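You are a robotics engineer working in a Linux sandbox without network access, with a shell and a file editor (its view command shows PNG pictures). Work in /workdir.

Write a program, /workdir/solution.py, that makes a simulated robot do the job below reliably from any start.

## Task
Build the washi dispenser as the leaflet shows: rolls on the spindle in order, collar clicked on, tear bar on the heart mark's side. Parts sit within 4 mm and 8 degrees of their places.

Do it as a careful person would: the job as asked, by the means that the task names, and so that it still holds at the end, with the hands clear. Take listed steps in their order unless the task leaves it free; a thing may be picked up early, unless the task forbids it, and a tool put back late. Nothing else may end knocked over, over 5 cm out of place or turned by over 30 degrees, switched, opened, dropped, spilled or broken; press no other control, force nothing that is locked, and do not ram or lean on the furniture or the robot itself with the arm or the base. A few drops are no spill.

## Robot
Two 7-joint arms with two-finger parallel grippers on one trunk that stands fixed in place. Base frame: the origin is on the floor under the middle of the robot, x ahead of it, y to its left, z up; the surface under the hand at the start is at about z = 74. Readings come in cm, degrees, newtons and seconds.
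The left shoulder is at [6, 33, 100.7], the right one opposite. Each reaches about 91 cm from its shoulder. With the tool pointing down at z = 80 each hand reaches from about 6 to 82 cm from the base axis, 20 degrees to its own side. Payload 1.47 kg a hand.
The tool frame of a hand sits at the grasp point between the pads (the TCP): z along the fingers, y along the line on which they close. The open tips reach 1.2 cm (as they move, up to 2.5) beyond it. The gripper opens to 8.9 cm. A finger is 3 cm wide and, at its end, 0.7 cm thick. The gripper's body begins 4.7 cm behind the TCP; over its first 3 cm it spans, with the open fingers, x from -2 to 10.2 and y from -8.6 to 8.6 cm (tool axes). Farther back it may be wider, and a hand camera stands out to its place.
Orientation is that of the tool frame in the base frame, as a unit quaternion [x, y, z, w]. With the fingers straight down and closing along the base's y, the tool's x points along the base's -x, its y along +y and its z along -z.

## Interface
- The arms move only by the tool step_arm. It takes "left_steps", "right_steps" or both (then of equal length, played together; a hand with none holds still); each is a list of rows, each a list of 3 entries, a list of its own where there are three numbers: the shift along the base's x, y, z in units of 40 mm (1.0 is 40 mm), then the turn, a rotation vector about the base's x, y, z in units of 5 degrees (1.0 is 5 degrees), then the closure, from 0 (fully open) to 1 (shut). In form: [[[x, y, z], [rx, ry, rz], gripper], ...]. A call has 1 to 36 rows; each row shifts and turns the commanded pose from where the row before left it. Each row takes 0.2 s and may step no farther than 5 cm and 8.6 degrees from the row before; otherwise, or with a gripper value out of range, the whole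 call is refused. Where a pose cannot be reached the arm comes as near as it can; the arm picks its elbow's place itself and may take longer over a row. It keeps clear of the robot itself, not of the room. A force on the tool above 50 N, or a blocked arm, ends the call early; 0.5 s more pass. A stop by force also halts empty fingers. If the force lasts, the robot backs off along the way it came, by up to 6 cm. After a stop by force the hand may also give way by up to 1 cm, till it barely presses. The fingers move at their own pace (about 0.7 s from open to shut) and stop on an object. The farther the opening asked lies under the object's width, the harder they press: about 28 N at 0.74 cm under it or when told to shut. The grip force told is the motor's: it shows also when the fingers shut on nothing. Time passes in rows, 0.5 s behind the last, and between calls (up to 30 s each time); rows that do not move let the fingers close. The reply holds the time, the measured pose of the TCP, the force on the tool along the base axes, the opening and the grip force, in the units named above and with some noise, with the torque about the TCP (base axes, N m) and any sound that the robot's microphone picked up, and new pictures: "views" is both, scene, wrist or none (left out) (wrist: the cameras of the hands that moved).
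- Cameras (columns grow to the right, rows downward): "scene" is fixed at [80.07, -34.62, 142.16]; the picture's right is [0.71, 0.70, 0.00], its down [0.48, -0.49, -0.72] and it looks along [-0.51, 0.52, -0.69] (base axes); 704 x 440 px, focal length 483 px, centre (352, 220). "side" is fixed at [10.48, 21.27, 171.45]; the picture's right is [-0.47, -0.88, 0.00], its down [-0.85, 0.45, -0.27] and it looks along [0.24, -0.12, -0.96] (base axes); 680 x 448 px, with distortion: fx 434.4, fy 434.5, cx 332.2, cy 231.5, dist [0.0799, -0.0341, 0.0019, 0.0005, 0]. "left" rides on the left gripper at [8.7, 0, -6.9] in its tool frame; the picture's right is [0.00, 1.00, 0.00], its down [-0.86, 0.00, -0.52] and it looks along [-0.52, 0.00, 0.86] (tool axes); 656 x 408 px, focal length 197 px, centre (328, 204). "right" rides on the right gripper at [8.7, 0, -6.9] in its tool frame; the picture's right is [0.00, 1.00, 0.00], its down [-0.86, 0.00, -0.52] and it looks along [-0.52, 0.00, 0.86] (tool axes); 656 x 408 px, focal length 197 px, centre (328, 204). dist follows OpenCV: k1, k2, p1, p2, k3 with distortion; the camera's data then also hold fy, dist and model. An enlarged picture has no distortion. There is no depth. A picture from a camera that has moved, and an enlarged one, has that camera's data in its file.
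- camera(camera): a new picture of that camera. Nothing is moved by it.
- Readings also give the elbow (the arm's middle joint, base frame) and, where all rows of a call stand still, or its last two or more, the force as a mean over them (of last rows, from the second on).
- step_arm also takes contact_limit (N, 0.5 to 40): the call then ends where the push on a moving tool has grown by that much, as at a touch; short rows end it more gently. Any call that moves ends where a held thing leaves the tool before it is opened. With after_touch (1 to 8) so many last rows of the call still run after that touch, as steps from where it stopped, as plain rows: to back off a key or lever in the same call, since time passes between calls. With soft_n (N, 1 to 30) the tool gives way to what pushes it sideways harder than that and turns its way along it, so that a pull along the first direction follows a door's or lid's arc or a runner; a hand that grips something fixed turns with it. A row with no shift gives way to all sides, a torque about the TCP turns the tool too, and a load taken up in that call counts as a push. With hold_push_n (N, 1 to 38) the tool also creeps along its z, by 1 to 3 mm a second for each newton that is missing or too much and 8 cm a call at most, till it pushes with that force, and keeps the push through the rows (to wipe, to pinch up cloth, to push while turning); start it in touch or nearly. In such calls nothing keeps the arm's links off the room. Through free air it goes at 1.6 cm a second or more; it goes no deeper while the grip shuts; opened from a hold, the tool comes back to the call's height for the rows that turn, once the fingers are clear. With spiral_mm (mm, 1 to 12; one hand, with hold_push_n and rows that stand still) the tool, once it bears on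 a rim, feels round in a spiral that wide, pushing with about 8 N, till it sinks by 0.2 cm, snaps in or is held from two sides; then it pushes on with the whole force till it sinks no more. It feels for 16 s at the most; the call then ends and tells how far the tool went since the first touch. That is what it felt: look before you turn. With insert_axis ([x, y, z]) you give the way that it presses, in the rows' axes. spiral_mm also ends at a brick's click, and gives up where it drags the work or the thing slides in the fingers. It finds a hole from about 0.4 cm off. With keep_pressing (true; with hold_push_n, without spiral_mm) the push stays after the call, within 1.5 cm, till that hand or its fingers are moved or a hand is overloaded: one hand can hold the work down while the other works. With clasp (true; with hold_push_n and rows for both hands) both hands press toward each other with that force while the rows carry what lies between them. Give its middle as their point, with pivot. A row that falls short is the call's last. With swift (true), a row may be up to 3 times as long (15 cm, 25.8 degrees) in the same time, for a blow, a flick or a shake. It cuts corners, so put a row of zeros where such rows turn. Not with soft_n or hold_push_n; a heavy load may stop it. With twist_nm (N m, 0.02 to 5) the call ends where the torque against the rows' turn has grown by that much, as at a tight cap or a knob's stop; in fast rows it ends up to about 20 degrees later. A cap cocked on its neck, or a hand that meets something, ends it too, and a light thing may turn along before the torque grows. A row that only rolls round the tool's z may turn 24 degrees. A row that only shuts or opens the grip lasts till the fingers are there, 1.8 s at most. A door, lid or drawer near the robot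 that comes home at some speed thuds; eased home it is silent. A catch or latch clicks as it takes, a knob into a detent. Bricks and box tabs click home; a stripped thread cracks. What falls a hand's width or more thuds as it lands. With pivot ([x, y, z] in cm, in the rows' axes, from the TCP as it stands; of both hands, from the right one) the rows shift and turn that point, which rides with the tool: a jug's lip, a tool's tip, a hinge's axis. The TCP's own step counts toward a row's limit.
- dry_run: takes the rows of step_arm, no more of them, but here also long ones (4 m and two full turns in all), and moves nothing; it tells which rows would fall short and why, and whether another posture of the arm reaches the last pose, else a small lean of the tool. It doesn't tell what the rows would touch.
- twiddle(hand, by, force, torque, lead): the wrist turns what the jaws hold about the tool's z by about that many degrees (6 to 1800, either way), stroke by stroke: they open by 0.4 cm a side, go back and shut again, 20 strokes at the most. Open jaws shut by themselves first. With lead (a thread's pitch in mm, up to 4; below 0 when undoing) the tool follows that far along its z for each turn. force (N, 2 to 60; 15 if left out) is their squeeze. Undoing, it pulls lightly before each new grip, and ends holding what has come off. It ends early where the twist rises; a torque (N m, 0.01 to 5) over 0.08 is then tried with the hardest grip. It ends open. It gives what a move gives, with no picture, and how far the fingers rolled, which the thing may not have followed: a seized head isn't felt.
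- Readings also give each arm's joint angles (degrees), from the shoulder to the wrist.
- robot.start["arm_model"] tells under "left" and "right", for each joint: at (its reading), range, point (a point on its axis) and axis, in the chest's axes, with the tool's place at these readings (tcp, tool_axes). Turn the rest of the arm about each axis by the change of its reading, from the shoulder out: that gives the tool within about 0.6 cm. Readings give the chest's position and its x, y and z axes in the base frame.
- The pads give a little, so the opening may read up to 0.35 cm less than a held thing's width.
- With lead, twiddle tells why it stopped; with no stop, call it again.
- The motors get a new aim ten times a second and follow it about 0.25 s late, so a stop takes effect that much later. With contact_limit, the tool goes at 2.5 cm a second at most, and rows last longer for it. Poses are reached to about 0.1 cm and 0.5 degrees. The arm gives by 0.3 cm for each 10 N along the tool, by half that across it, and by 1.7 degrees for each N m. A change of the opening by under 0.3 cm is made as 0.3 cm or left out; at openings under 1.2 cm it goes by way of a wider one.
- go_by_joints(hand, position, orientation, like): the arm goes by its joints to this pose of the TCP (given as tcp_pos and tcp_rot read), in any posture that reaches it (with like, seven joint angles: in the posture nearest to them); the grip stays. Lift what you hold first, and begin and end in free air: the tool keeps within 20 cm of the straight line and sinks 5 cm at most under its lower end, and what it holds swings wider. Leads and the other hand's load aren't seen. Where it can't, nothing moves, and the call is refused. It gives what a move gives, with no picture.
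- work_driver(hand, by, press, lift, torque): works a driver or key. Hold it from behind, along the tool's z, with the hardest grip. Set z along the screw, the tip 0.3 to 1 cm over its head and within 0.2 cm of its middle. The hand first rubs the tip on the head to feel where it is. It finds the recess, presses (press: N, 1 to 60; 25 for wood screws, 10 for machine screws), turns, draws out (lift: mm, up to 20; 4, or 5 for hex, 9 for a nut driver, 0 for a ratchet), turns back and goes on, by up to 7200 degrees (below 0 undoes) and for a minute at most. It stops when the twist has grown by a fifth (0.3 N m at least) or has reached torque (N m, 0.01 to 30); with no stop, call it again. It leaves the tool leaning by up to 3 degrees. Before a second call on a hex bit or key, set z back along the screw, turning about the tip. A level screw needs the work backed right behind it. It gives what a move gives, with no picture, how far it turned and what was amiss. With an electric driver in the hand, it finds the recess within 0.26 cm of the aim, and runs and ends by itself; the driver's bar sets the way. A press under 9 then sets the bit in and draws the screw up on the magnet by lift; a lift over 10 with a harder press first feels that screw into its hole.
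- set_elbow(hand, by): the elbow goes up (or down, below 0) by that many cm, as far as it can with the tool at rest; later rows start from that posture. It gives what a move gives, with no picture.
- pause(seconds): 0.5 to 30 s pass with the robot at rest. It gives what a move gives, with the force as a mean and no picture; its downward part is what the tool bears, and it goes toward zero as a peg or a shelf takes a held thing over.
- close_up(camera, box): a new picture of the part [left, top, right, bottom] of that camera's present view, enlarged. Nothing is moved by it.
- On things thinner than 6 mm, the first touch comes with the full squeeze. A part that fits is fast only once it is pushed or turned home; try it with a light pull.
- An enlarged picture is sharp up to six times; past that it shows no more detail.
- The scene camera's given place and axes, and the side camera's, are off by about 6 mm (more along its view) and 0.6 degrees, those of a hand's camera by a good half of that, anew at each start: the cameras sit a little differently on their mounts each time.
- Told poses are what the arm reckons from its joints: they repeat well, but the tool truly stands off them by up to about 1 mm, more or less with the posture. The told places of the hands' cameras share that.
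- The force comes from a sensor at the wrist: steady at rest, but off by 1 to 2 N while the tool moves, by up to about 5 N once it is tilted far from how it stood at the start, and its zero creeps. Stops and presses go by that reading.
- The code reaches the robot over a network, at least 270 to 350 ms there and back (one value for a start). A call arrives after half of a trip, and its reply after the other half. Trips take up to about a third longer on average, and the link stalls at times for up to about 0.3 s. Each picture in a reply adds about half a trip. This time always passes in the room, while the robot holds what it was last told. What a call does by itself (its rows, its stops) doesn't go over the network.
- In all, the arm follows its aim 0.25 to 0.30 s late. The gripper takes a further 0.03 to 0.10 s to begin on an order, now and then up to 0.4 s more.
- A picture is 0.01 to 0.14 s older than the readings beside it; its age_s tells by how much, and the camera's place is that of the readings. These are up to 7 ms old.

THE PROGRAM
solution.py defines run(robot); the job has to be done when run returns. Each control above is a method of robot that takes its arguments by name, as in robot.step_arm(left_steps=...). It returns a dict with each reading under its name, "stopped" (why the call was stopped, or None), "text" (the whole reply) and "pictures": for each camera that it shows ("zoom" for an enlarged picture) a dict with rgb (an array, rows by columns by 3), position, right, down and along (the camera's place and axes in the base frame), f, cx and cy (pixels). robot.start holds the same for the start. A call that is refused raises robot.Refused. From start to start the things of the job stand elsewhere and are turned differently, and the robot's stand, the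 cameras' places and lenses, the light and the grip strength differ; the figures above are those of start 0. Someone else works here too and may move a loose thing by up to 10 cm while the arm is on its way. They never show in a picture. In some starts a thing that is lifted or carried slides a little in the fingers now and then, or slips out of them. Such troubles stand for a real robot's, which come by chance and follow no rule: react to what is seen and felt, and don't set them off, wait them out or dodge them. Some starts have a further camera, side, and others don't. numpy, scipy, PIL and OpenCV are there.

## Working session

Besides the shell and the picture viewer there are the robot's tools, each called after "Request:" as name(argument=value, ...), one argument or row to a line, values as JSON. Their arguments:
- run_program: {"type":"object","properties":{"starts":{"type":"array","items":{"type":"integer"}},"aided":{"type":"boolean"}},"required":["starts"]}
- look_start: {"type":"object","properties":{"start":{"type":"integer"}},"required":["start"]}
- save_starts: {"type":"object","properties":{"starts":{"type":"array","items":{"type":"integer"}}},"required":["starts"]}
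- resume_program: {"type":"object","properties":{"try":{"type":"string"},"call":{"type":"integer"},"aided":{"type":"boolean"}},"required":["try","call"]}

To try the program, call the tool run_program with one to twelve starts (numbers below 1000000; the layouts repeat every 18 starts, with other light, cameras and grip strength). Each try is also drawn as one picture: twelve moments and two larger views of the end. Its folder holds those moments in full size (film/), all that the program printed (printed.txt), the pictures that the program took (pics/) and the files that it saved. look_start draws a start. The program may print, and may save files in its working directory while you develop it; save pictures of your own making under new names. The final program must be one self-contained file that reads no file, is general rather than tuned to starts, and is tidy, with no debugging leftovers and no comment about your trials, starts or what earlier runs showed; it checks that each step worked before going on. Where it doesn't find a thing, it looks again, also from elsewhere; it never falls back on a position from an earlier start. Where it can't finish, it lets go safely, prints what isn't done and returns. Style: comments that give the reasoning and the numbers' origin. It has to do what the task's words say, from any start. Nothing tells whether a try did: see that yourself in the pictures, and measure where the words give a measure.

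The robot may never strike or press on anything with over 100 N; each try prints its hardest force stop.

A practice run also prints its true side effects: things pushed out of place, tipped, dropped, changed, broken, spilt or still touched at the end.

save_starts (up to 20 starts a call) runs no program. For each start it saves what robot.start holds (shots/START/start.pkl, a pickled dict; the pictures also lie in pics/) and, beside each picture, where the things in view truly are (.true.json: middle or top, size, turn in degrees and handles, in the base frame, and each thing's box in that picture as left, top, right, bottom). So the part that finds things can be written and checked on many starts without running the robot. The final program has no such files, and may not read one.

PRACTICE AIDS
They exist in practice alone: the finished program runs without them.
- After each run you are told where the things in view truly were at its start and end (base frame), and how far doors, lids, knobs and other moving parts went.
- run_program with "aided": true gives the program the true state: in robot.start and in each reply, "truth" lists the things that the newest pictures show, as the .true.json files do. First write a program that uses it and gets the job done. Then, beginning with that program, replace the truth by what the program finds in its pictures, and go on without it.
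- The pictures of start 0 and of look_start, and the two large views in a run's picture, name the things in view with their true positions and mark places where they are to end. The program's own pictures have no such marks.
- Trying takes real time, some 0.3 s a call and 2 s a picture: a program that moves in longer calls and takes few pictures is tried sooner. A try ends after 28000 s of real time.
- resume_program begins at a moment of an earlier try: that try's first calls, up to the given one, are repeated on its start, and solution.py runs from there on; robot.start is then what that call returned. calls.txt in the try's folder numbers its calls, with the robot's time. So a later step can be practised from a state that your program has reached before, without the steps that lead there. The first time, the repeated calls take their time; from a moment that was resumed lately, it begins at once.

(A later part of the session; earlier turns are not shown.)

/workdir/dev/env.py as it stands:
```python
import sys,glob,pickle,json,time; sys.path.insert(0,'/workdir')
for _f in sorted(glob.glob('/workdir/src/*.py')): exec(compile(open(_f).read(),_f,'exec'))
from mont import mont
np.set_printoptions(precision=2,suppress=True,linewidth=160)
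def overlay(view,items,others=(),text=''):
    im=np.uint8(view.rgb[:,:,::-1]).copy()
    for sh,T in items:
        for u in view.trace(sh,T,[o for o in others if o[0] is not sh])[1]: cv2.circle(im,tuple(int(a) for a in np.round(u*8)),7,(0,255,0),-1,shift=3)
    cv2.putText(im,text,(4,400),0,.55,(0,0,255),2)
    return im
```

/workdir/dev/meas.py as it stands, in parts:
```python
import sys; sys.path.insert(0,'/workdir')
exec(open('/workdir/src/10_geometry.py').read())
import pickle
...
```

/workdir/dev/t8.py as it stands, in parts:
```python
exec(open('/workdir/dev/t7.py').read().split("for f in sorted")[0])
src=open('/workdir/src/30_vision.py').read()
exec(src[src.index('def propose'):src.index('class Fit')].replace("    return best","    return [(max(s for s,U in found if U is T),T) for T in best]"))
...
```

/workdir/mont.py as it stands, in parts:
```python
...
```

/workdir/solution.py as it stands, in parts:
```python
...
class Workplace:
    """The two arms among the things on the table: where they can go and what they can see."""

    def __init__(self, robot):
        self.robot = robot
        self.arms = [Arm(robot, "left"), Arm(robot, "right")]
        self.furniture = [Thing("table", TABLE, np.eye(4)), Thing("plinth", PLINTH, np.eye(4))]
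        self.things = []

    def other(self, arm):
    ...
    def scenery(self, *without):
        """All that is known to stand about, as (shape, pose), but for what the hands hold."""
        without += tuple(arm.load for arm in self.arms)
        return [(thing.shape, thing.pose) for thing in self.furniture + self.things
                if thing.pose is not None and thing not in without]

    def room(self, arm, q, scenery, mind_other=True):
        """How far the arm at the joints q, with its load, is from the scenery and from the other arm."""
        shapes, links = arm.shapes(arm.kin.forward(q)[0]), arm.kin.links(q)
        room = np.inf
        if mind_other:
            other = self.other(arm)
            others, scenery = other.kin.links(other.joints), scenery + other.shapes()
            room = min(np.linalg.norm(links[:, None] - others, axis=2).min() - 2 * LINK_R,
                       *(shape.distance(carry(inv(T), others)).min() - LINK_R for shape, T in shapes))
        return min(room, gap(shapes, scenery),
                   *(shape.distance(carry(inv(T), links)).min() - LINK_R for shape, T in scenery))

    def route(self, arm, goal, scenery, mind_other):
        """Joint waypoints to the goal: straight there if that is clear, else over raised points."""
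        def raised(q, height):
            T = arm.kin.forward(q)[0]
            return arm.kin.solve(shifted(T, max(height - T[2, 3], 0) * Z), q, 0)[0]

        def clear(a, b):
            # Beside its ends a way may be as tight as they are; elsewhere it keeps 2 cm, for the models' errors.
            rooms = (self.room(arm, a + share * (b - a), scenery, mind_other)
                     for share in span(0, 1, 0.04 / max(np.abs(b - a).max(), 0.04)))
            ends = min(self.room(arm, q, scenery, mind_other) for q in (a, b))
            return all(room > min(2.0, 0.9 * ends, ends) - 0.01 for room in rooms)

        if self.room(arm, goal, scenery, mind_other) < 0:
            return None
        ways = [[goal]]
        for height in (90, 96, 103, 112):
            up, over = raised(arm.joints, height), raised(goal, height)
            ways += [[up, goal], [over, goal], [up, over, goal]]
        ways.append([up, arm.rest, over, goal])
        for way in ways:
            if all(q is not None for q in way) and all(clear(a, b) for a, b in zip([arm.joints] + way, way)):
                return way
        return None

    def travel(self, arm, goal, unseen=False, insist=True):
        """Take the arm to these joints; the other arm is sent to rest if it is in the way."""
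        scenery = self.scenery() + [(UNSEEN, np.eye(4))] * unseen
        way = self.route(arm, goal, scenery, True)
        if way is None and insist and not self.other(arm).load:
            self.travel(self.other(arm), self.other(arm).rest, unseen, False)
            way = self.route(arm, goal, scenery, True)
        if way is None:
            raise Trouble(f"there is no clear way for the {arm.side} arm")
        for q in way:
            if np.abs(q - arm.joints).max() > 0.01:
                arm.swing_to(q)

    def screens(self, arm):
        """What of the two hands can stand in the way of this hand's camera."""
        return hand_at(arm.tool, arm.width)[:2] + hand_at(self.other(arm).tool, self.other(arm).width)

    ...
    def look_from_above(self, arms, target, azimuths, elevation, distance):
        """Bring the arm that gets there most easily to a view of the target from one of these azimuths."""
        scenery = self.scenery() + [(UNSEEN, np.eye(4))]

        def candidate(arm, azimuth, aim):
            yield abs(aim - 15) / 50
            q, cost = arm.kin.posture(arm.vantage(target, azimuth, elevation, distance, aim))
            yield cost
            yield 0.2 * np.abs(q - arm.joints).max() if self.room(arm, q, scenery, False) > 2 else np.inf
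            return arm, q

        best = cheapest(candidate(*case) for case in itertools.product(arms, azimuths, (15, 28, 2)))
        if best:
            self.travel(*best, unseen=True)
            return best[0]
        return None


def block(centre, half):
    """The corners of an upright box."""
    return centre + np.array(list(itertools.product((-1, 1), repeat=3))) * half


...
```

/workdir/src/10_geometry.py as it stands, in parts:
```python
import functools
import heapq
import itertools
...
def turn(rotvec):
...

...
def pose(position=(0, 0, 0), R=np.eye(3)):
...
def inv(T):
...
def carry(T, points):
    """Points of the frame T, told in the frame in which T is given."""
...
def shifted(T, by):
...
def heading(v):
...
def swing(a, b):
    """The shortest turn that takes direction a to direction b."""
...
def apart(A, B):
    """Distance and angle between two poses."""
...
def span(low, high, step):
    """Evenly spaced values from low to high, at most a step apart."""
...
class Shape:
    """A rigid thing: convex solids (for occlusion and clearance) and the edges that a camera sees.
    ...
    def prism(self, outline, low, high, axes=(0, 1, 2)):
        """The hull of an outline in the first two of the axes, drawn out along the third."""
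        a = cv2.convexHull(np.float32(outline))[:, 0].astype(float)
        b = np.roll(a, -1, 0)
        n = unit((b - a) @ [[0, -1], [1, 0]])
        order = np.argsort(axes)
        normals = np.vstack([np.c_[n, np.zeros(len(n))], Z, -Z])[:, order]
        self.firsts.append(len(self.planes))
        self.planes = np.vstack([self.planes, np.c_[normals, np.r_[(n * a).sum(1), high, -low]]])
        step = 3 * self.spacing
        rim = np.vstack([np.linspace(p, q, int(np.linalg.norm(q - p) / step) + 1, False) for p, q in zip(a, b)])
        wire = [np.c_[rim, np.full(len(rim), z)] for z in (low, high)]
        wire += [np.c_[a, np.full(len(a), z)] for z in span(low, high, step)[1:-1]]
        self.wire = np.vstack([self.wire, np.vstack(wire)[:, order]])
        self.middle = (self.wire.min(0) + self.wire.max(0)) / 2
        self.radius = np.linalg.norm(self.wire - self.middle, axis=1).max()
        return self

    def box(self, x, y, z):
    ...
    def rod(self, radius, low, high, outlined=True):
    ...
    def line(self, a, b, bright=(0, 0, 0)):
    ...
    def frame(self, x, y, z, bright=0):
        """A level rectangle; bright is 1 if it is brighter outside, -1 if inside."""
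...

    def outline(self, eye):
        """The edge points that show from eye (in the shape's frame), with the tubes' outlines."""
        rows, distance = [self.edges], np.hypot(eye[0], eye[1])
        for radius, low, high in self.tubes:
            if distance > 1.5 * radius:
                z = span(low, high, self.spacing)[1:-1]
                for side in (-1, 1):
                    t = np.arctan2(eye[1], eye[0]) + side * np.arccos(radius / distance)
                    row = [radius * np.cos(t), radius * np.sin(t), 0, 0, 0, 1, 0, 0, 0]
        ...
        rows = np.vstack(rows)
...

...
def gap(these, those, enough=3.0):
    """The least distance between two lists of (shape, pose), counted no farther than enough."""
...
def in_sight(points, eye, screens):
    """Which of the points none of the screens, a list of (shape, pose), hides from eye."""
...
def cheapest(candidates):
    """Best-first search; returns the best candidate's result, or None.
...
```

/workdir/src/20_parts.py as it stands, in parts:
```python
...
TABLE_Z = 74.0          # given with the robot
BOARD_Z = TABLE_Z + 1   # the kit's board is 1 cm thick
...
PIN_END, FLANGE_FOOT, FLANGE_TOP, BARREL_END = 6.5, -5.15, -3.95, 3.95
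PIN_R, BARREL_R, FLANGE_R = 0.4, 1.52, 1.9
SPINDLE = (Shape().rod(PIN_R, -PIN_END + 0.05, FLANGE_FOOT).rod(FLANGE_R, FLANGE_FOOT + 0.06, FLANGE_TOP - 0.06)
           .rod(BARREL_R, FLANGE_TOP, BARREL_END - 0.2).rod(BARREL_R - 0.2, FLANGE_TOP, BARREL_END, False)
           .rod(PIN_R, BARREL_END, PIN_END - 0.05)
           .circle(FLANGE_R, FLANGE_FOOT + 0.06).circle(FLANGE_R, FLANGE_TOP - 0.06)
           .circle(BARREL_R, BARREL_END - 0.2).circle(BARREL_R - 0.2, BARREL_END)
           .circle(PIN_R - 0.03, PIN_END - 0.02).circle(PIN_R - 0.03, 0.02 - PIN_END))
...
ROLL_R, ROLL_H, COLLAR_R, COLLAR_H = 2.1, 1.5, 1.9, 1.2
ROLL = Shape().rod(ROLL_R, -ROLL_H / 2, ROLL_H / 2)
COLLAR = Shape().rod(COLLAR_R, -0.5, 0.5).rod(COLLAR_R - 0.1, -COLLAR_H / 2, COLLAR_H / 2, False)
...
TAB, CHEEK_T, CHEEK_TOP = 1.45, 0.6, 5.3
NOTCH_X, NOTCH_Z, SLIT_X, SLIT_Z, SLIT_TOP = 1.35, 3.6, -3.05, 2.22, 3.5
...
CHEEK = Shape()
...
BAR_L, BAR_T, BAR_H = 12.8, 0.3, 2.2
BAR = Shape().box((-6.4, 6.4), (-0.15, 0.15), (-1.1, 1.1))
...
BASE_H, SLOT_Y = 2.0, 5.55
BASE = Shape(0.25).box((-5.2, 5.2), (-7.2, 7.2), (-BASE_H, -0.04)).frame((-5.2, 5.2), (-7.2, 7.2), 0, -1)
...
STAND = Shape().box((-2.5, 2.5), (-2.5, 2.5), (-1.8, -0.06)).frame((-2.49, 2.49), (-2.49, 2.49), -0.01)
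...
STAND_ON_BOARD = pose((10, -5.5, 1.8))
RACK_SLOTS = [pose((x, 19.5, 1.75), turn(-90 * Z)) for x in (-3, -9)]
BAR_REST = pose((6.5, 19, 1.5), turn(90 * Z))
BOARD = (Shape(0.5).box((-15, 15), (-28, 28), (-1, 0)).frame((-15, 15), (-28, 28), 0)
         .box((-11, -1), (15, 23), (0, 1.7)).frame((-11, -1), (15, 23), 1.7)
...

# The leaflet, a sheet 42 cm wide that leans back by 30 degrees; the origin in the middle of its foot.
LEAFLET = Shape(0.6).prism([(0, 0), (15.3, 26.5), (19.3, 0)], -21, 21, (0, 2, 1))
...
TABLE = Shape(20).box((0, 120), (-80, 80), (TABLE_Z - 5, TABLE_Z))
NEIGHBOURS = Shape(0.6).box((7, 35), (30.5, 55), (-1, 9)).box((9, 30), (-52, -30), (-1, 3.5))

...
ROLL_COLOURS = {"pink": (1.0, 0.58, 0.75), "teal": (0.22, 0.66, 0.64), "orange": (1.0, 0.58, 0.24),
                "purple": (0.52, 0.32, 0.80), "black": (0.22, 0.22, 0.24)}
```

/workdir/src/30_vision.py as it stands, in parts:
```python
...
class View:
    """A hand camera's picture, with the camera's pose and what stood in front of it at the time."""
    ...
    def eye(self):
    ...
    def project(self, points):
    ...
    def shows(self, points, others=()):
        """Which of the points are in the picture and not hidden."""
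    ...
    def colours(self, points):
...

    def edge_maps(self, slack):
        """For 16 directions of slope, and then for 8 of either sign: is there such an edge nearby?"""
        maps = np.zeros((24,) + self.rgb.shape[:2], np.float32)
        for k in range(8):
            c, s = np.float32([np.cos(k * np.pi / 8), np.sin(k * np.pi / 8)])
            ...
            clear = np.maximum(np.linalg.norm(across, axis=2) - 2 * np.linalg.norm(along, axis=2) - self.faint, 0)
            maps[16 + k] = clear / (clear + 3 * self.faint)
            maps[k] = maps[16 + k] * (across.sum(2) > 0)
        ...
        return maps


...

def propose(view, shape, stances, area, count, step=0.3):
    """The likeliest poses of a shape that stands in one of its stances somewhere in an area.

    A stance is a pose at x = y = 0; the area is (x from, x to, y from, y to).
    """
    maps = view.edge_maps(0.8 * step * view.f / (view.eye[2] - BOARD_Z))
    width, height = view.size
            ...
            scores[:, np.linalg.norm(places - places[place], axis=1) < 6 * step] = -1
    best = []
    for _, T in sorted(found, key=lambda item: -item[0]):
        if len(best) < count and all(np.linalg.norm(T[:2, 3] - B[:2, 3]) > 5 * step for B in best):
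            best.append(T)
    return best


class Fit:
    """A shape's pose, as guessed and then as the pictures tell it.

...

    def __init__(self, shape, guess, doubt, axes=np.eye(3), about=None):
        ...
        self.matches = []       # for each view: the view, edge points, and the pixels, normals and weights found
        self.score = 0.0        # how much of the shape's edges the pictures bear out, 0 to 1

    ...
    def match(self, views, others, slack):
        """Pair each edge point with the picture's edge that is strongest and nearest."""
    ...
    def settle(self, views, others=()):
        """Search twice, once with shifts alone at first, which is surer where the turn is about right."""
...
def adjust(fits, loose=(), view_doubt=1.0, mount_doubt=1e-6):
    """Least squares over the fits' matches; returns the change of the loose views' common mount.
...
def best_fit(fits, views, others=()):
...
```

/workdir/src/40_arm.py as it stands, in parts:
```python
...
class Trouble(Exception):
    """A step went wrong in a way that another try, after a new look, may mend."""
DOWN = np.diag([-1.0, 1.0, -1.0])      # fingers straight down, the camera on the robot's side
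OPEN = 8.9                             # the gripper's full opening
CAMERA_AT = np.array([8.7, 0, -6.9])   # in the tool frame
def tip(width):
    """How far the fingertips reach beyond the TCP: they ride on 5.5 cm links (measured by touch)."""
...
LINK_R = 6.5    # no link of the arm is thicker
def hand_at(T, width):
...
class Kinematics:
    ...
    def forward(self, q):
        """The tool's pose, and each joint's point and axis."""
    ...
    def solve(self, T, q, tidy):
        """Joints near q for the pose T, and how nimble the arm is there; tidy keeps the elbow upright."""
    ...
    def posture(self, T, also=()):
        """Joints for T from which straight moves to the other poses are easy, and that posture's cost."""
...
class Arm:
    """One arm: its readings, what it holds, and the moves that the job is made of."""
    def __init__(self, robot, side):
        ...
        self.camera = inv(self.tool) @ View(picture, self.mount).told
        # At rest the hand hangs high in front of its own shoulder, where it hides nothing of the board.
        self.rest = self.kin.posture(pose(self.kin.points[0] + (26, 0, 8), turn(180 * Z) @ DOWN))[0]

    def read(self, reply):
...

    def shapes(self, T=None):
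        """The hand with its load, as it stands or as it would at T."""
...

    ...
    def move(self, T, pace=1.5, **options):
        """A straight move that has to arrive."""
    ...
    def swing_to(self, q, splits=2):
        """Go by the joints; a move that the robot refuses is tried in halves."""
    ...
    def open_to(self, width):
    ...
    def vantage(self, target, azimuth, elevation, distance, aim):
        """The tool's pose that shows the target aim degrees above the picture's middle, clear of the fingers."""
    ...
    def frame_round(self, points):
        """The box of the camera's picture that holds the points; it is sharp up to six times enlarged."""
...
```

View /workdir/v/a.png

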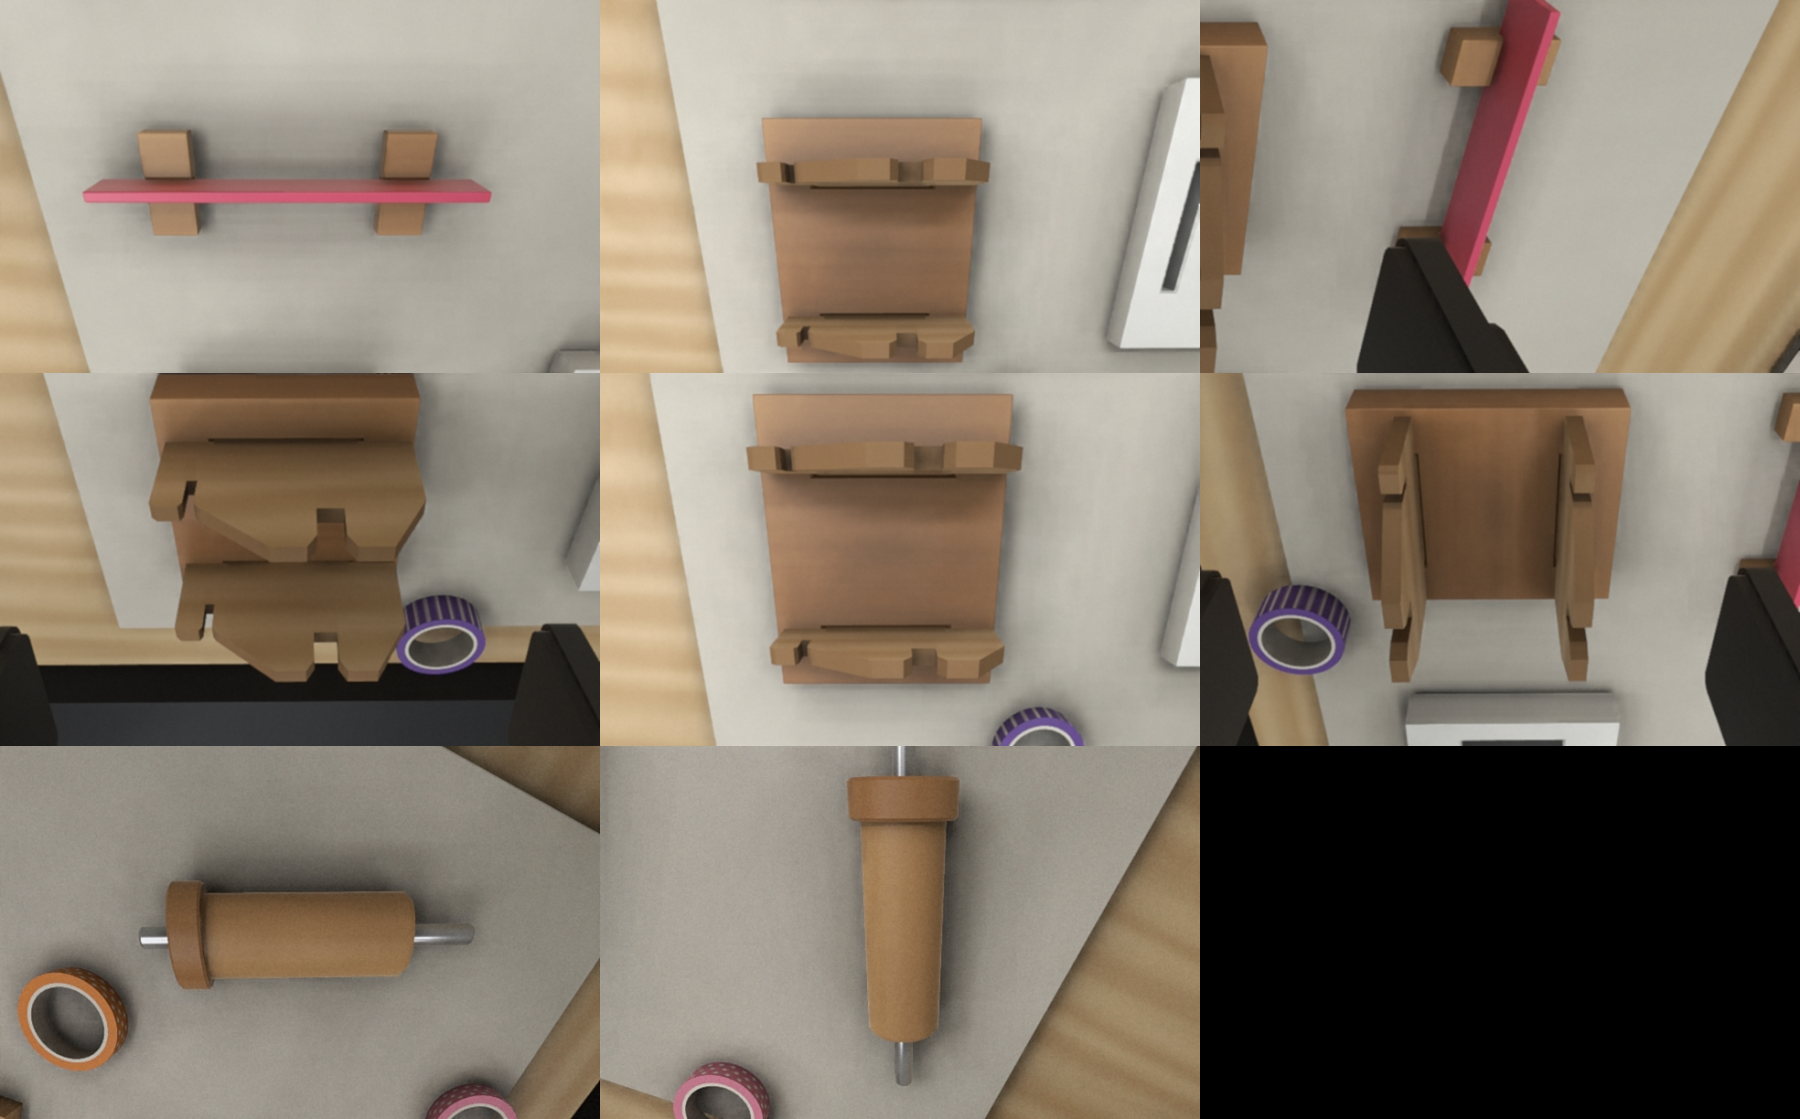

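```bash
cd /workdir; cat > dev/t9.py <<'E'
exec(open('/workdir/dev/env.py').read())
D=pickle.load(open('/workdir/dev/geo.pkl','rb')); M=pickle.load(open('/workdir/dev/mount.pkl','rb'))
print(type(M), {k:type(v) for k,v in M.items()} if isinstance(M,dict) else '')
M={}
for h in('left','right'):
    V=[View(z,np.eye(4)) for z in D['base'] if z['hand']==h]
    F=[Fit(BASE,pose([34.2,-8,77]),[.6,.6,.6,.7,.7,1.5]).settle([v]) for v in V]
    J=Fit(BASE,pose([34.2,-8,77]),[1,1,.1,.1,.1,3]); J.matches=sum((f.matches for f in F),[])
    M[h]=adjust([J],V,[.04]*3+[.05]*3,[.5]*3+[.5]*3)
B=pose([39.2,-8,75])
V=[View(z,M[z['hand']]) for z in D['rack']]
for name,f in (('y0',lambda a:((-10,a,1.7),(-2,a,1.7))),('x0',lambda a:((a,16,1.7),(a,22,1.7)))):
    for rng in ((14,16),(22,25)) if name=='y0' else ((-12,-10),(-2,0)):
        out=[]
        for v in V:
            A=np.arange(*rng,.04); sc=[]
            for a in A:
                sh=Shape().box((0,.1),(0,.1),(-5,-4)).line(*f(a)); F=Fit(sh,B,[1]*6); F.match([v],[(CHEEK,B@s) for s in RACK_SLOTS],1.3); sc.append(F.score)
            out.append((round(float(A[np.argmax(sc)]),2),round(float(max(sc)),2)))
        print(name,out)
E
python3 dev/t9.py
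```

```text
<class 'dict'> {'left': <class 'numpy.ndarray'>, 'right': <class 'numpy.ndarray'>}
y0 [(14.4, 0.17), (15.12, 0.64), (15.04, 0.8), (15.08, 0.79)]
y0 [(24.08, 0.67), (24.12, 0.81), (24.76, 0.88), (24.04, 0.83)]
x0 [(-12.0, 0.0), (-11.0, 0.88), (-11.04, 0.84), (-11.0, 0.44)]
x0 [(-1.04, 0.85), (-1.0, 0.73), (-1.04, 0.86), (-1.0, 0.77)]
```

```bash
cd /workdir; python3 - <<'E'
p='/workdir/src/20_parts.py'; s=open(p).read()
a=s.index('BOARD = (Shape(0.5)'); b=s.index('# The leaflet, a sheet')
s=s[:a]+'''HOLDERS = [Shape(0.25).box(x, y, (0, top)) for x, y, top in
           (((-11, -1), (15, 24), 1.7), ((4.5, 8.5), (14.2, 15.8), 1.3), ((4.5, 8.5), (22.2, 23.8), 1.3))]
BOARD = (Shape(0.5).box((-15, 15), (-28, 28), (-1, 0)).frame((-15, 15), (-28, 28), 0)
         .frame((-11, -1), (15, 24), 1.7).frame((7.5, 12.5), (-8, -3), 1.8))

'''+s[b:]
s=s.replace('''NEIGHBOURS = Shape(0.6).box((7, 35), (30.5, 55), (-1, 9)).box((9, 30), (-52, -30), (-1, 3.5))''',
'''NEIGHBOURS = [Shape(0.6).box((8, 35), (31, 55), (-1, 9)), Shape(0.6).box((9, 30), (-52, -30.5), (-1, 3.5))]''')
open(p,'w').write(s)

p='/workdir/src/10_geometry.py'; s=open(p).read()
s=s.replace('import functools\n','import copy\nimport functools\n')
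s=s.replace('''        self.firsts.append(len(self.planes))
        self.planes = np.vstack([self.planes, np.c_[normals, np.r_[(n * a).sum(1), high, -low]]])
        step''','''        step''')
s=s.replace('''        self.wire = np.vstack([self.wire, np.vstack(wire)[:, order]])
        self.middle''','''        return self.solids(np.c_[normals, np.r_[(n * a).sum(1), high, -low]], [0], np.vstack(wire)[:, order])

    def solids(self, planes, firsts, wire):
        self.firsts = self.firsts + [len(self.planes) + first for first in firsts]
        self.planes, self.wire = np.vstack([self.planes, planes]), np.vstack([self.wire, wire])
        self.middle''')
s=s.replace('''    def outline(self, eye):''','''    def joined(self, other, T):
        """This shape with another one set at T in it. Outlines of round parts are kept only about z."""
        both, R = copy.copy(self), T[:3, :3]
        normals = other.planes[:, :3] @ R.T
        both.solids(np.c_[normals, other.planes[:, 3] + normals @ T[:3, 3]], other.firsts, carry(T, other.wire))
        both.edges = np.vstack([self.edges, np.c_[carry(T, other.edges[:, :3]), other.edges[:, 3:6] @ R.T,
                                                  other.edges[:, 6:] @ R.T]])
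        if R[2, 2] > 0.99:
            both.tubes = self.tubes + [(radius, low + T[2, 3], high + T[2, 3]) for radius, low, high in other.tubes]
        return both

    def outline(self, eye):''')
open(p,'w').write(s)

p='/workdir/src/30_vision.py'; s=open(p).read()
s=s.replace('''    def edge_maps(self, slack):
        """For 16 directions of slope, and then for 8 of either sign: is there such an edge nearby?"""
        maps = np.zeros((24,) + self.rgb.shape[:2], np.float32)
''','''    def edge_maps(self, slack, known):
        """For 16 directions of slope, and then for 8 of either sign: is there such an edge nearby?

        The edges of the known things, a list of (shape, pose), are left out.
        """
        maps = np.zeros((24,) + self.rgb.shape[:2], np.float32)
        unknown = np.ones(self.rgb.shape[:2], np.uint8)
        for shape, T in known:
            hull = cv2.convexHull(np.int32(self.project(carry(T, shape.wire)).clip(-5000, 5000)))
            cv2.fillConvexPoly(unknown, hull, 0)
            cv2.polylines(unknown, [hull], True, 0, 5)
''')
s=s.replace("maps[16 + k] = clear / (clear + 3 * self.faint)","maps[16 + k] = unknown * clear / (clear + 3 * self.faint)")
s=s.replace('''def propose(view, shape, stances, area, count, step=0.3):
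    """The likeliest poses of a shape that stands in one of its stances somewhere in an area.
''','''def propose(view, shape, stances, area, count, step=0.3, known=()):
    """The likeliest poses, with scores, of a shape that stands in one of its stances somewhere in an area.
''')
s=s.replace("(view.eye[2] - BOARD_Z))","(view.eye[2] - BOARD_Z), known)")
s=s.replace('''    best = []
    for _, T in sorted(found, key=lambda item: -item[0]):
        if len(best) < count and all(np.linalg.norm(T[:2, 3] - B[:2, 3]) > 5 * step for B in best):
            best.append(T)
    return best
''','''    return distinct(found, 5 * step)[:count]


def distinct(found, spacing):
    """Of a list of (score, pose), the best one in each spot, best first."""
    best = []
    for score, T in sorted(found, key=lambda item: -item[0]):
        if all(np.linalg.norm(T[:2, 3] - B[:2, 3]) > spacing for _, B in best):
            best.append((score, T))
    return best
''')
s=s.replace("self.score = 0.0        # how","self.count = 0          # how many edge points were in view\n        self.score = 0.0        # how")
open(p,'w').write(s)

p='/workdir/src/40_arm.py'; s=open(p).read()
s=s.replace('''        # At rest the hand hangs high in front of its own shoulder, where it hides nothing of the board.
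        self.rest = self.kin.posture(pose(self.kin.points[0] + (26, 0, 8), turn(180 * Z) @ DOWN))[0]
''','''        # At rest the hand hangs high and well to its own side, out of the other one's way.
        self.rest = self.kin.posture(pose(self.kin.points[0] * (1, 1.25, 1) + (22, 0, 8), turn(180 * Z) @ DOWN))[0]
''')
open(p,'w').write(s)
E
cat > src/45_kinds.py <<'E'


# ------------------------------------------------------------------ how parts lie and are held

class Grasp:
    """A way to hold a part: the tool's pose in the part's frame, with a cost that ranks it.

    The pads close along y on a point of the part. The fingers point along -z, leaning by pitch about y.
    They go so far that their lowest corner is reach beyond that point, measured along beyond.
    """

    def __init__(self, cost, width, point, pitch, reach, beyond=-Z, turned=False):
        self.cost, self.width = cost, width
        R = turn(pitch * Y) @ turn(180 * turned * Z) @ DOWN
        corners = np.array([(side * x, 0, tip(width) - z) for side in (-1, 1) for x, z in ((1.2, 0), (1.5, 0.3))])
        # The point lies on the pads' middle line, shifted toward the corner that goes farthest.
        middle = np.array([np.clip(3 * beyond @ R[:, 0], -0.6, 0.6), 0, 0])
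        back = (((corners - middle) @ R.T @ beyond).max() - reach) / (beyond @ R[:, 2])
        self.tool = pose(point - R @ (middle + back * Z), R)


class Kind:
    """What the search and the planner need to know of a kind of part."""

    def __init__(self, shape, stances, grasps, round_=False, turns=(np.eye(3),), sure=0.55):
        self.shape, self.stances, self.round, self.sure = shape, stances, round_, sure
        self.turns = [pose(R=R) for R in turns]         # the turns that leave it as it is, but for spins
        self.spins = [pose(R=turn(a * Z)) for a in range(0, 360, 15 if round_ else 360)]
        self.grasps = [grasp for grasp in grasps
                       if gap(hand_at(grasp.tool, grasp.width + 0.4), [(shape, np.eye(4))]) > 0.1]

    def fit(self, shape, T, shift, tilt):
        """A fit from the guess T; a round part's spin can't be seen and stays as it is."""
        return Fit(shape, T, [shift] * 3 + [tilt, tilt, 0.01 if self.round else tilt], T[:3, :3])

    def nearest(self, now, place):
        """Of the poses that amount to place, the one that takes the least turning from now."""
        options = [place @ S for S in self.turns]
        if self.round:
            options = [pose(T[:3, 3], swing(now[:3, 2], T[:3, 2]) @ now[:3, :3]) for T in options]
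        return min(options, key=lambda T: apart(now, T)[1])


def stances(height, lean, headings=(0,), floors=(BOARD_Z,)):
    return [pose((floor + height) * Z, turn(a * Z) @ turn(lean)) for floor in floors for a in headings]


FLOORS, UPRIGHT = (TABLE_Z, BOARD_Z), 0 * Z


def disc(shape, radius, height):
    """A roll or the collar: flat, tipped over the board's edge or on its rim. The tips stay 0.3 cm short of
    its lower face, which keeps them off the board and off the roll below."""
    lying = (stances(height / 2, UPRIGHT, floors=FLOORS) + stances(0.5, 26 * Y, range(0, 360, 45))
             + stances(radius - 0.4, 90 * Y, range(0, 180, 15)))
    grasps = [Grasp(abs(pitch) / 12, 2 * radius, 0 * Z, pitch, height / 2 - 0.3) for pitch in (0, 20, -20, 45, -45)]
    return Kind(shape, lying, grasps, True, (np.eye(3), turn(180 * X)), 0.62)


def rod_grasps(cost, radius, stations, pitches, reach):
    """Grasps across a round thing, from beside it or nearly end on, with the camera on either side."""
    return [Grasp(cost + abs(station - stations[0]) / 5 + abs(pitch - 50) / 60, 2 * radius, station * Z, pitch,
                  *((reach, -X) if pitch > 30 else (0.8, -Z)), turned)
            for station in stations for pitch in pitches for turned in (False, True)]


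ROLLS, COLLARS = disc(ROLL, ROLL_R, ROLL_H), disc(COLLAR, COLLAR_R, COLLAR_H)

# A lying spindle rests on its flange and its barrel's end, 3 degrees off level.
SPINDLES = Kind(SPINDLE, stances(1.4, 93 * Y, range(0, 360, 5)) + stances(PIN_END, UPRIGHT, floors=FLOORS),
                rod_grasps(0, BARREL_R, (0.5, 2.3, -1.5), (0, 20, 35, 45, 55, 70), 1.0)
                + rod_grasps(1.5, PIN_R, (5.6,), (0, 20, 35, 45, 55), 0.6), True, sure=0.42)

# On the loaded spindle the rolls have play along the barrel, so only their common outline is relied on.
LOADED = SPINDLE.joined(Shape().rod(ROLL_R, FLANGE_TOP + 0.1, BARREL_END - 0.1), np.eye(4))
LOADED = LOADED.joined(COLLAR, pose((BARREL_END + COLLAR_H / 2) * Z))
LOADEDS = Kind(LOADED, stances(ROLL_R - 0.4, 90 * Y, range(0, 360, 5)),
               rod_grasps(0, ROLL_R, (0, -1.2, 1.2), (35, 45, 55, 65, 85), 1.4), True, sure=0.42)

CHEEKS = Kind(CHEEK, stances(-0.2, 90 * X, range(0, 360, 8)) + stances(-0.2, -90 * X, range(0, 360, 8)),
              [Grasp(abs(pitch) / 20, CHEEK_T, 3 * Z, pitch, 0.8, turned=turned)
               for pitch in (0, 20, -20) for turned in (False, True)], sure=0.45)

BARS = Kind(BAR, stances(-0.35, 90 * X, range(0, 180, 4)),
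            [Grasp(abs(pitch) / 20, BAR_T, 0 * Z, pitch, 0.5) for pitch in (0, 20, -20)],
            turns=(np.eye(3), turn(180 * X), turn(180 * Y), turn(180 * Z)), sure=0.45)
E
cat > src/50_place.py <<'E'


# ------------------------------------------------------------------ the workplace

class Thing:
    """Something on the table. Its pose is None while it is not known, and once it is built into another."""

    def __init__(self, name, shape, T=None):
        self.name, self.shape, self.pose = name, shape, T


class Part(Thing):
    def __init__(self, name, kind):
        super().__init__(name, kind.shape)
        self.kind = kind
        self.hints = []         # where it is worth looking first

    def lose(self):
        if self.pose is not None:
            self.hints = [self.pose] + self.hints[:2]
        self.pose = None


# The robot's own platform and the pole on it, as the scene camera shows them.
PLINTH = Shape(2).box((-15, 17), (-55, 55), (60, 75)).box((-8, 9), (-5, 5), (75, 150))

# The room that loose parts can take up before they are found: the spindle is 13 cm long and may stand.
UNSEEN = Shape(20).box((15, 85), (-60, 60), (TABLE_Z, TABLE_Z + 14.5))


class Workplace:
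    """The two arms among the things on the table: where they can go and what they can see."""

    def __init__(self, robot):
        self.robot = robot
        self.arms = [Arm(robot, "left"), Arm(robot, "right")]
        self.things = [Thing("table", TABLE, np.eye(4)), Thing("plinth", PLINTH, np.eye(4))]

    def other(self, arm):
        return self.arms[arm is self.arms[0]]

    def scenery(self, *without):
        """All that is known to stand about, as (shape, pose), but for what the hands hold."""
        without += tuple(arm.load for arm in self.arms)
        return [(thing.shape, thing.pose) for thing in self.things if thing.pose is not None and thing not in without]

    def room(self, arm, q, scenery, other_q):
        """How far the arm at the joints q, with its load, is from the scenery and from the other arm."""
        other = self.other(arm)
        shapes, links = arm.shapes(arm.kin.forward(q)[0]), arm.kin.links(q)
        scenery, others = scenery + other.shapes(other.kin.forward(other_q)[0]), other.kin.links(other_q)
        return min(gap(shapes, scenery), np.linalg.norm(links[:, None] - others, axis=2).min() - 2 * LINK_R,
                   *(shape.distance(carry(inv(T), others)).min() - LINK_R for shape, T in shapes),
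                   *(shape.distance(carry(inv(T), links)).min() - LINK_R for shape, T in scenery))

    def route(self, arm, goal, scenery):
        """Joint waypoints to the goal: straight there if that is clear, else over raised points."""
        def room(q):
            return self.room(arm, q, scenery, self.other(arm).joints)

        def raised(q, height):
            T = arm.kin.forward(q)[0]
            return arm.kin.solve(shifted(T, max(height - T[2, 3], 0) * Z), q, 0)[0]

        def clear(a, b):
            # A way keeps 2 cm from everything, for the models' errors, unless its own ends are tighter.
            least = min(room(a), room(b))
            least = min(2.0, least - 0.1 * abs(least) - 0.01)
            return all(room(a + share * (b - a)) > least for share in span(0, 1, 0.04 / max(np.abs(b - a).max(), 0.04)))

        if room(goal) < 0.2:
            return None
        ways = [[goal]]
        for height in (90, 96, 103, 112):
            up, over = raised(arm.joints, height), raised(goal, height)
            ways += [[up, goal], [over, goal], [up, over, goal]]
        ways.append([up, arm.rest, over, goal])
        for way in ways:
            if (all(q is not None and room(q) > 0.2 for q in way)
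                    and all(clear(a, b) for a, b in zip([arm.joints] + way, way))):
                return way
        return None

    def travel(self, arm, goal, unseen=False, insist=True):
        """Take the arm to these joints; the other arm is sent to rest if it is in the way."""
        scenery = self.scenery() + [(UNSEEN, np.eye(4))] * unseen
        way = self.route(arm, goal, scenery)
        if way is None and insist and not self.other(arm).load:
            self.travel(self.other(arm), self.other(arm).rest, unseen, False)
            way = self.route(arm, goal, scenery)
        if way is None:
            raise Trouble(f"there is no clear way for the {arm.side} arm")
        for q in way:
            if np.abs(q - arm.joints).max() > 0.01:
                arm.swing_to(q)

    def screens(self, arm):
        """What of the two hands can stand in the way of this hand's camera."""
        return hand_at(arm.tool, arm.width)[:2] + hand_at(self.other(arm).tool, self.other(arm).width)

    def look(self, arm, points, margin=0.0):
        """A close-up of the points, and of that much round them, by that hand's camera."""
        points = (np.asarray(points)[:, None] + margin * np.vstack([np.eye(3), -np.eye(3)])).reshape(-1, 3)
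        reply = self.robot.close_up(camera=arm.side, box=arm.frame_round(points))
        return View(reply["pictures"]["zoom"], arm.mount, self.screens(arm))

    def look_from_above(self, arms, target, azimuths, elevation, distance):
        """Bring the arm that gets there most easily to a view of the target from one of these azimuths."""
        scenery = self.scenery() + [(UNSEEN, np.eye(4))]

        def candidate(arm, azimuth, aim):
            yield abs(aim - 15) / 50
            q, cost = arm.kin.posture(arm.vantage(target, azimuth, elevation, distance, aim))
            yield cost
            yield 0.2 * np.abs(q - arm.joints).max() if self.room(arm, q, scenery, self.other(arm).rest) > 2 else np.inf
            return arm, q

        best = cheapest(candidate(*case) for case in itertools.product(arms, azimuths, (15, 28, 2)))
        if best is None:
            return None
        arm, other = best[0], self.other(best[0])
        if not other.load and np.linalg.norm(other.tool[:2, 3] - target[:2]) < 28:
            self.travel(other, other.rest, unseen=True)
        self.travel(*best, unseen=True)
        return arm


def block(centre, half):
    """The corners of an upright box."""
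    return centre + np.array(list(itertools.product((-1, 1), repeat=3))) * half


def level(T, z):
    return pose((T[0, 3], T[1, 3], z), turn(heading(T[:3, 0]) * Z))
E
cat > src/60_survey.py <<'E'


# ------------------------------------------------------------------ finding the kit

BASES = Kind(BASE, stances(BASE_H, UPRIGHT, range(0, 180, 4)), [], turns=(np.eye(3), turn(180 * Z)), sure=0.6)

# Where the camera goes to look for parts, on the board: its middle, then round it for what was hidden or strayed.
LOOKOUTS = [(2, -2), (8, 18), (8, -20), (-14, -14), (-14, 16), (22, 0), (0, -36), (0, 36)]


class Survey(Workplace):
    """The workplace with the kit in it."""

    def __init__(self, robot):
        super().__init__(robot)
        self.board, self.stand, self.leaflet = Thing("board", BOARD), Thing("stand", STAND), Thing("leaflet", LEAFLET)
        self.fixtures = [Thing("fixture", shape) for shape in HOLDERS + NEIGHBOURS]
        self.base, self.spindle = Part("base", BASES), Part("spindle", SPINDLES)
        self.rolls = [Part(f"{colour} roll", ROLLS) for colour in ROLL_COLOURS]
        self.collar, self.bar = Part("collar", COLLARS), Part("tear bar", BARS)
        self.cheeks = [Part(f"{which} cheek", CHEEKS) for which in ("first", "second")]
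        # The parts that are on their own, those first that are surest to be told from all else.
        self.parts = [self.base, *self.cheeks, self.bar, *self.rolls, self.collar, self.spindle]
        self.things += [self.board, self.stand, self.leaflet, *self.fixtures, *self.parts]

    def find_board(self):
        """Roughly, from the pictures given at the start, or else from new ones."""
        def views():
            for arm in self.arms[::-1]:
                yield View(self.robot.start["pictures"][arm.side], arm.mount, self.screens(arm))
            for y in (0, -20, 20):
                arm = self.look_from_above(self.arms, np.array([42, y, BOARD_Z]), range(0, 360, 45), 80, 45)
                if arm:
                    yield View(self.robot.camera(camera=arm.side)["pictures"][arm.side], arm.mount, self.screens(arm))

        for view in views():
            board, base = (best_fit([Fit(shape, T, [1, 1, 0.5, 0.5, 0.5, 4])
                                     for _, T in propose(view, shape, lying, (22, 72, -30, 30), 4, step)], [view])
                           for shape, lying, step in ((BOARD, stances(0, UPRIGHT, range(0, 360, 4)), 1.2),
                                                      (BASE, BASES.stances, 0.7)))
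            if board.score > 0.55 and base.score > BASES.sure:
                self.set_board(board.pose)
                self.base.pose = level(base.pose, BOARD_Z + BASE_H)
                # The leaflet stands some way behind the board and about square to it.
                leaflet = best_fit([Fit(LEAFLET, board.pose @ pose((x, 0, -1), turn(a * Z)), [2, 4, 0.1, 0.1, 0.1, 4])
                                    for x in (19, 23) for a in (-9, 0, 9)], [view])
                self.leaflet.pose = (level(leaflet.pose, TABLE_Z) if leaflet.score > 0.5
                                     else self.board.pose @ pose((19, 0, -1)))
                return
        raise Trouble("the kit's board and base are not to be seen")

    def set_board(self, T):
        for thing in [self.board] + self.fixtures:
            thing.pose = level(T, BOARD_Z)
        self.stand.pose = self.board.pose @ STAND_ON_BOARD
        for part, holder in zip(self.cheeks + [self.bar], RACK_SLOTS + [BAR_REST]):
            part.hints = [self.board.pose @ holder]

    def calibrate(self, arm):
        """Find how the camera sits on the hand: only the true mount puts the base in one place from all sides."""
        views, matches = [], []
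        for azimuth, elevation in ((0, 75), (75, 60), (150, 70), (-150, 60), (-75, 70)):
            if self.look_from_above([arm], self.base.pose[:3, 3], (azimuth, azimuth - 20, azimuth + 20), elevation, 28):
                view = self.look(arm, carry(self.base.pose, BASE.wire), 1.3)
                fit = Fit(BASE, self.base.pose, [0.8, 0.8, 0.6, 0.7, 0.7, 1.5]).settle([view])
                if fit.score > BASES.sure:
                    views.append(view)
                    matches += fit.matches
        if len(views) < 3:
            raise Trouble(f"the {arm.side} camera saw too little of the base")
        # The doubts: the base lies level on the board; told poses are good to 0.4 mm and mounts to 5 mm.
        fit = Fit(BASE, self.base.pose, [1, 1, 0.1, 0.1, 0.1, 3])
        fit.matches = matches
        arm.mount = arm.mount @ adjust([fit], views, [0.04] * 3 + [0.05] * 3, 0.5)
        self.base.pose = level(fit.pose, BOARD_Z + BASE_H)

    def measure_board(self):
        """Again, now with calibrated cameras."""
        arm = self.look_from_above(self.arms, carry(self.board.pose, (*LOOKOUTS[0], 0)), range(0, 360, 45), 85, 42)
        if arm:
            view = self.look(arm, carry(self.board.pose, block((4, 0, 0), (24, 30, 0))))
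            board = Fit(BOARD, self.board.pose, [0.6, 0.6, 0.3, 0.3, 0.3, 1]).settle([view], self.scenery(self.board, self.stand, *self.fixtures))
            if board.score > 0.5:
                self.set_board(board.pose)
            leaflet = Fit(LEAFLET, self.leaflet.pose, [0.8, 0.8, 0.1, 0.1, 0.1, 1.5]).settle([view])
            if leaflet.score > 0.5:
                self.leaflet.pose = level(leaflet.pose, TABLE_Z)

    def screens_of(self, *parts):
        """The things that can hide these parts. What they rest on, and room that is only kept free, can't."""
        return self.scenery(*parts, self.board, *self.things[:2], *self.fixtures[len(HOLDERS):])

    def examine(self, arm, part, guess, shift=0.4, tilt=8, view=None):
        """Take a close look where the part may be. Returns its fit, and the view, if it is there."""
        view = view or self.look(arm, carry(guess, part.shape.wire), 1.5)
        fit = part.kind.fit(part.shape, guess, shift, tilt if part.shape.radius < 4 else tilt / 2)
        return fit.settle([view], self.screens_of(part)), view

    def identify(self, arm, part, guess):
        """If a part of this kind is at the guess, note where; a roll is told by its colour."""
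        fit, view = self.examine(arm, part, guess)
        if fit.score < part.kind.sure:
            return False
        if part.kind is ROLLS:
            part = self.rolls[roll_colour(view, fit.pose)]
        if part not in self.missing():
            return False
        part.pose = fit.pose
        return True

    def missing(self):
        return [part for part in self.parts if part.pose is None]

    def search(self, wanted):
        """Find the parts whose places aren't known, till the wanted ones are."""
        for lookout in LOOKOUTS:
            centre = carry(self.board.pose, (*lookout, 0))
            arm = self.look_from_above(self.arms, centre, range(0, 360, 45), 85, 42)
            if not arm:
                continue
            for part in self.missing():
                any(part.pose is not None or self.identify(arm, part, hint) for hint in part.hints)
            tiles = []
            for kind in dict.fromkeys(part.kind for part in self.missing()):
                if not tiles:
                    spots = [centre + (x, y, 0) for x in (-12, 12) for y in (-16, 16)]
                    tiles = [(self.look(arm, block(spot, (14, 18, 0))), spot) for spot in spots]
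                known = self.screens_of(self.leaflet)
                found = [item for view, (x, y, _) in tiles for item in
                         propose(view, kind.shape, kind.stances, (x - 12, x + 12, y - 16, y + 16), 6, known=known)]
                misses = 0
                for score, guess in distinct(found, 2):
                    sought = [part for part in self.missing() if part.kind is kind]
                    if not sought or misses > 2 or score < 0.15:
                        break
                    misses += not self.identify(arm, sought[0], guess)
            if not set(wanted) & set(self.missing()):
                return
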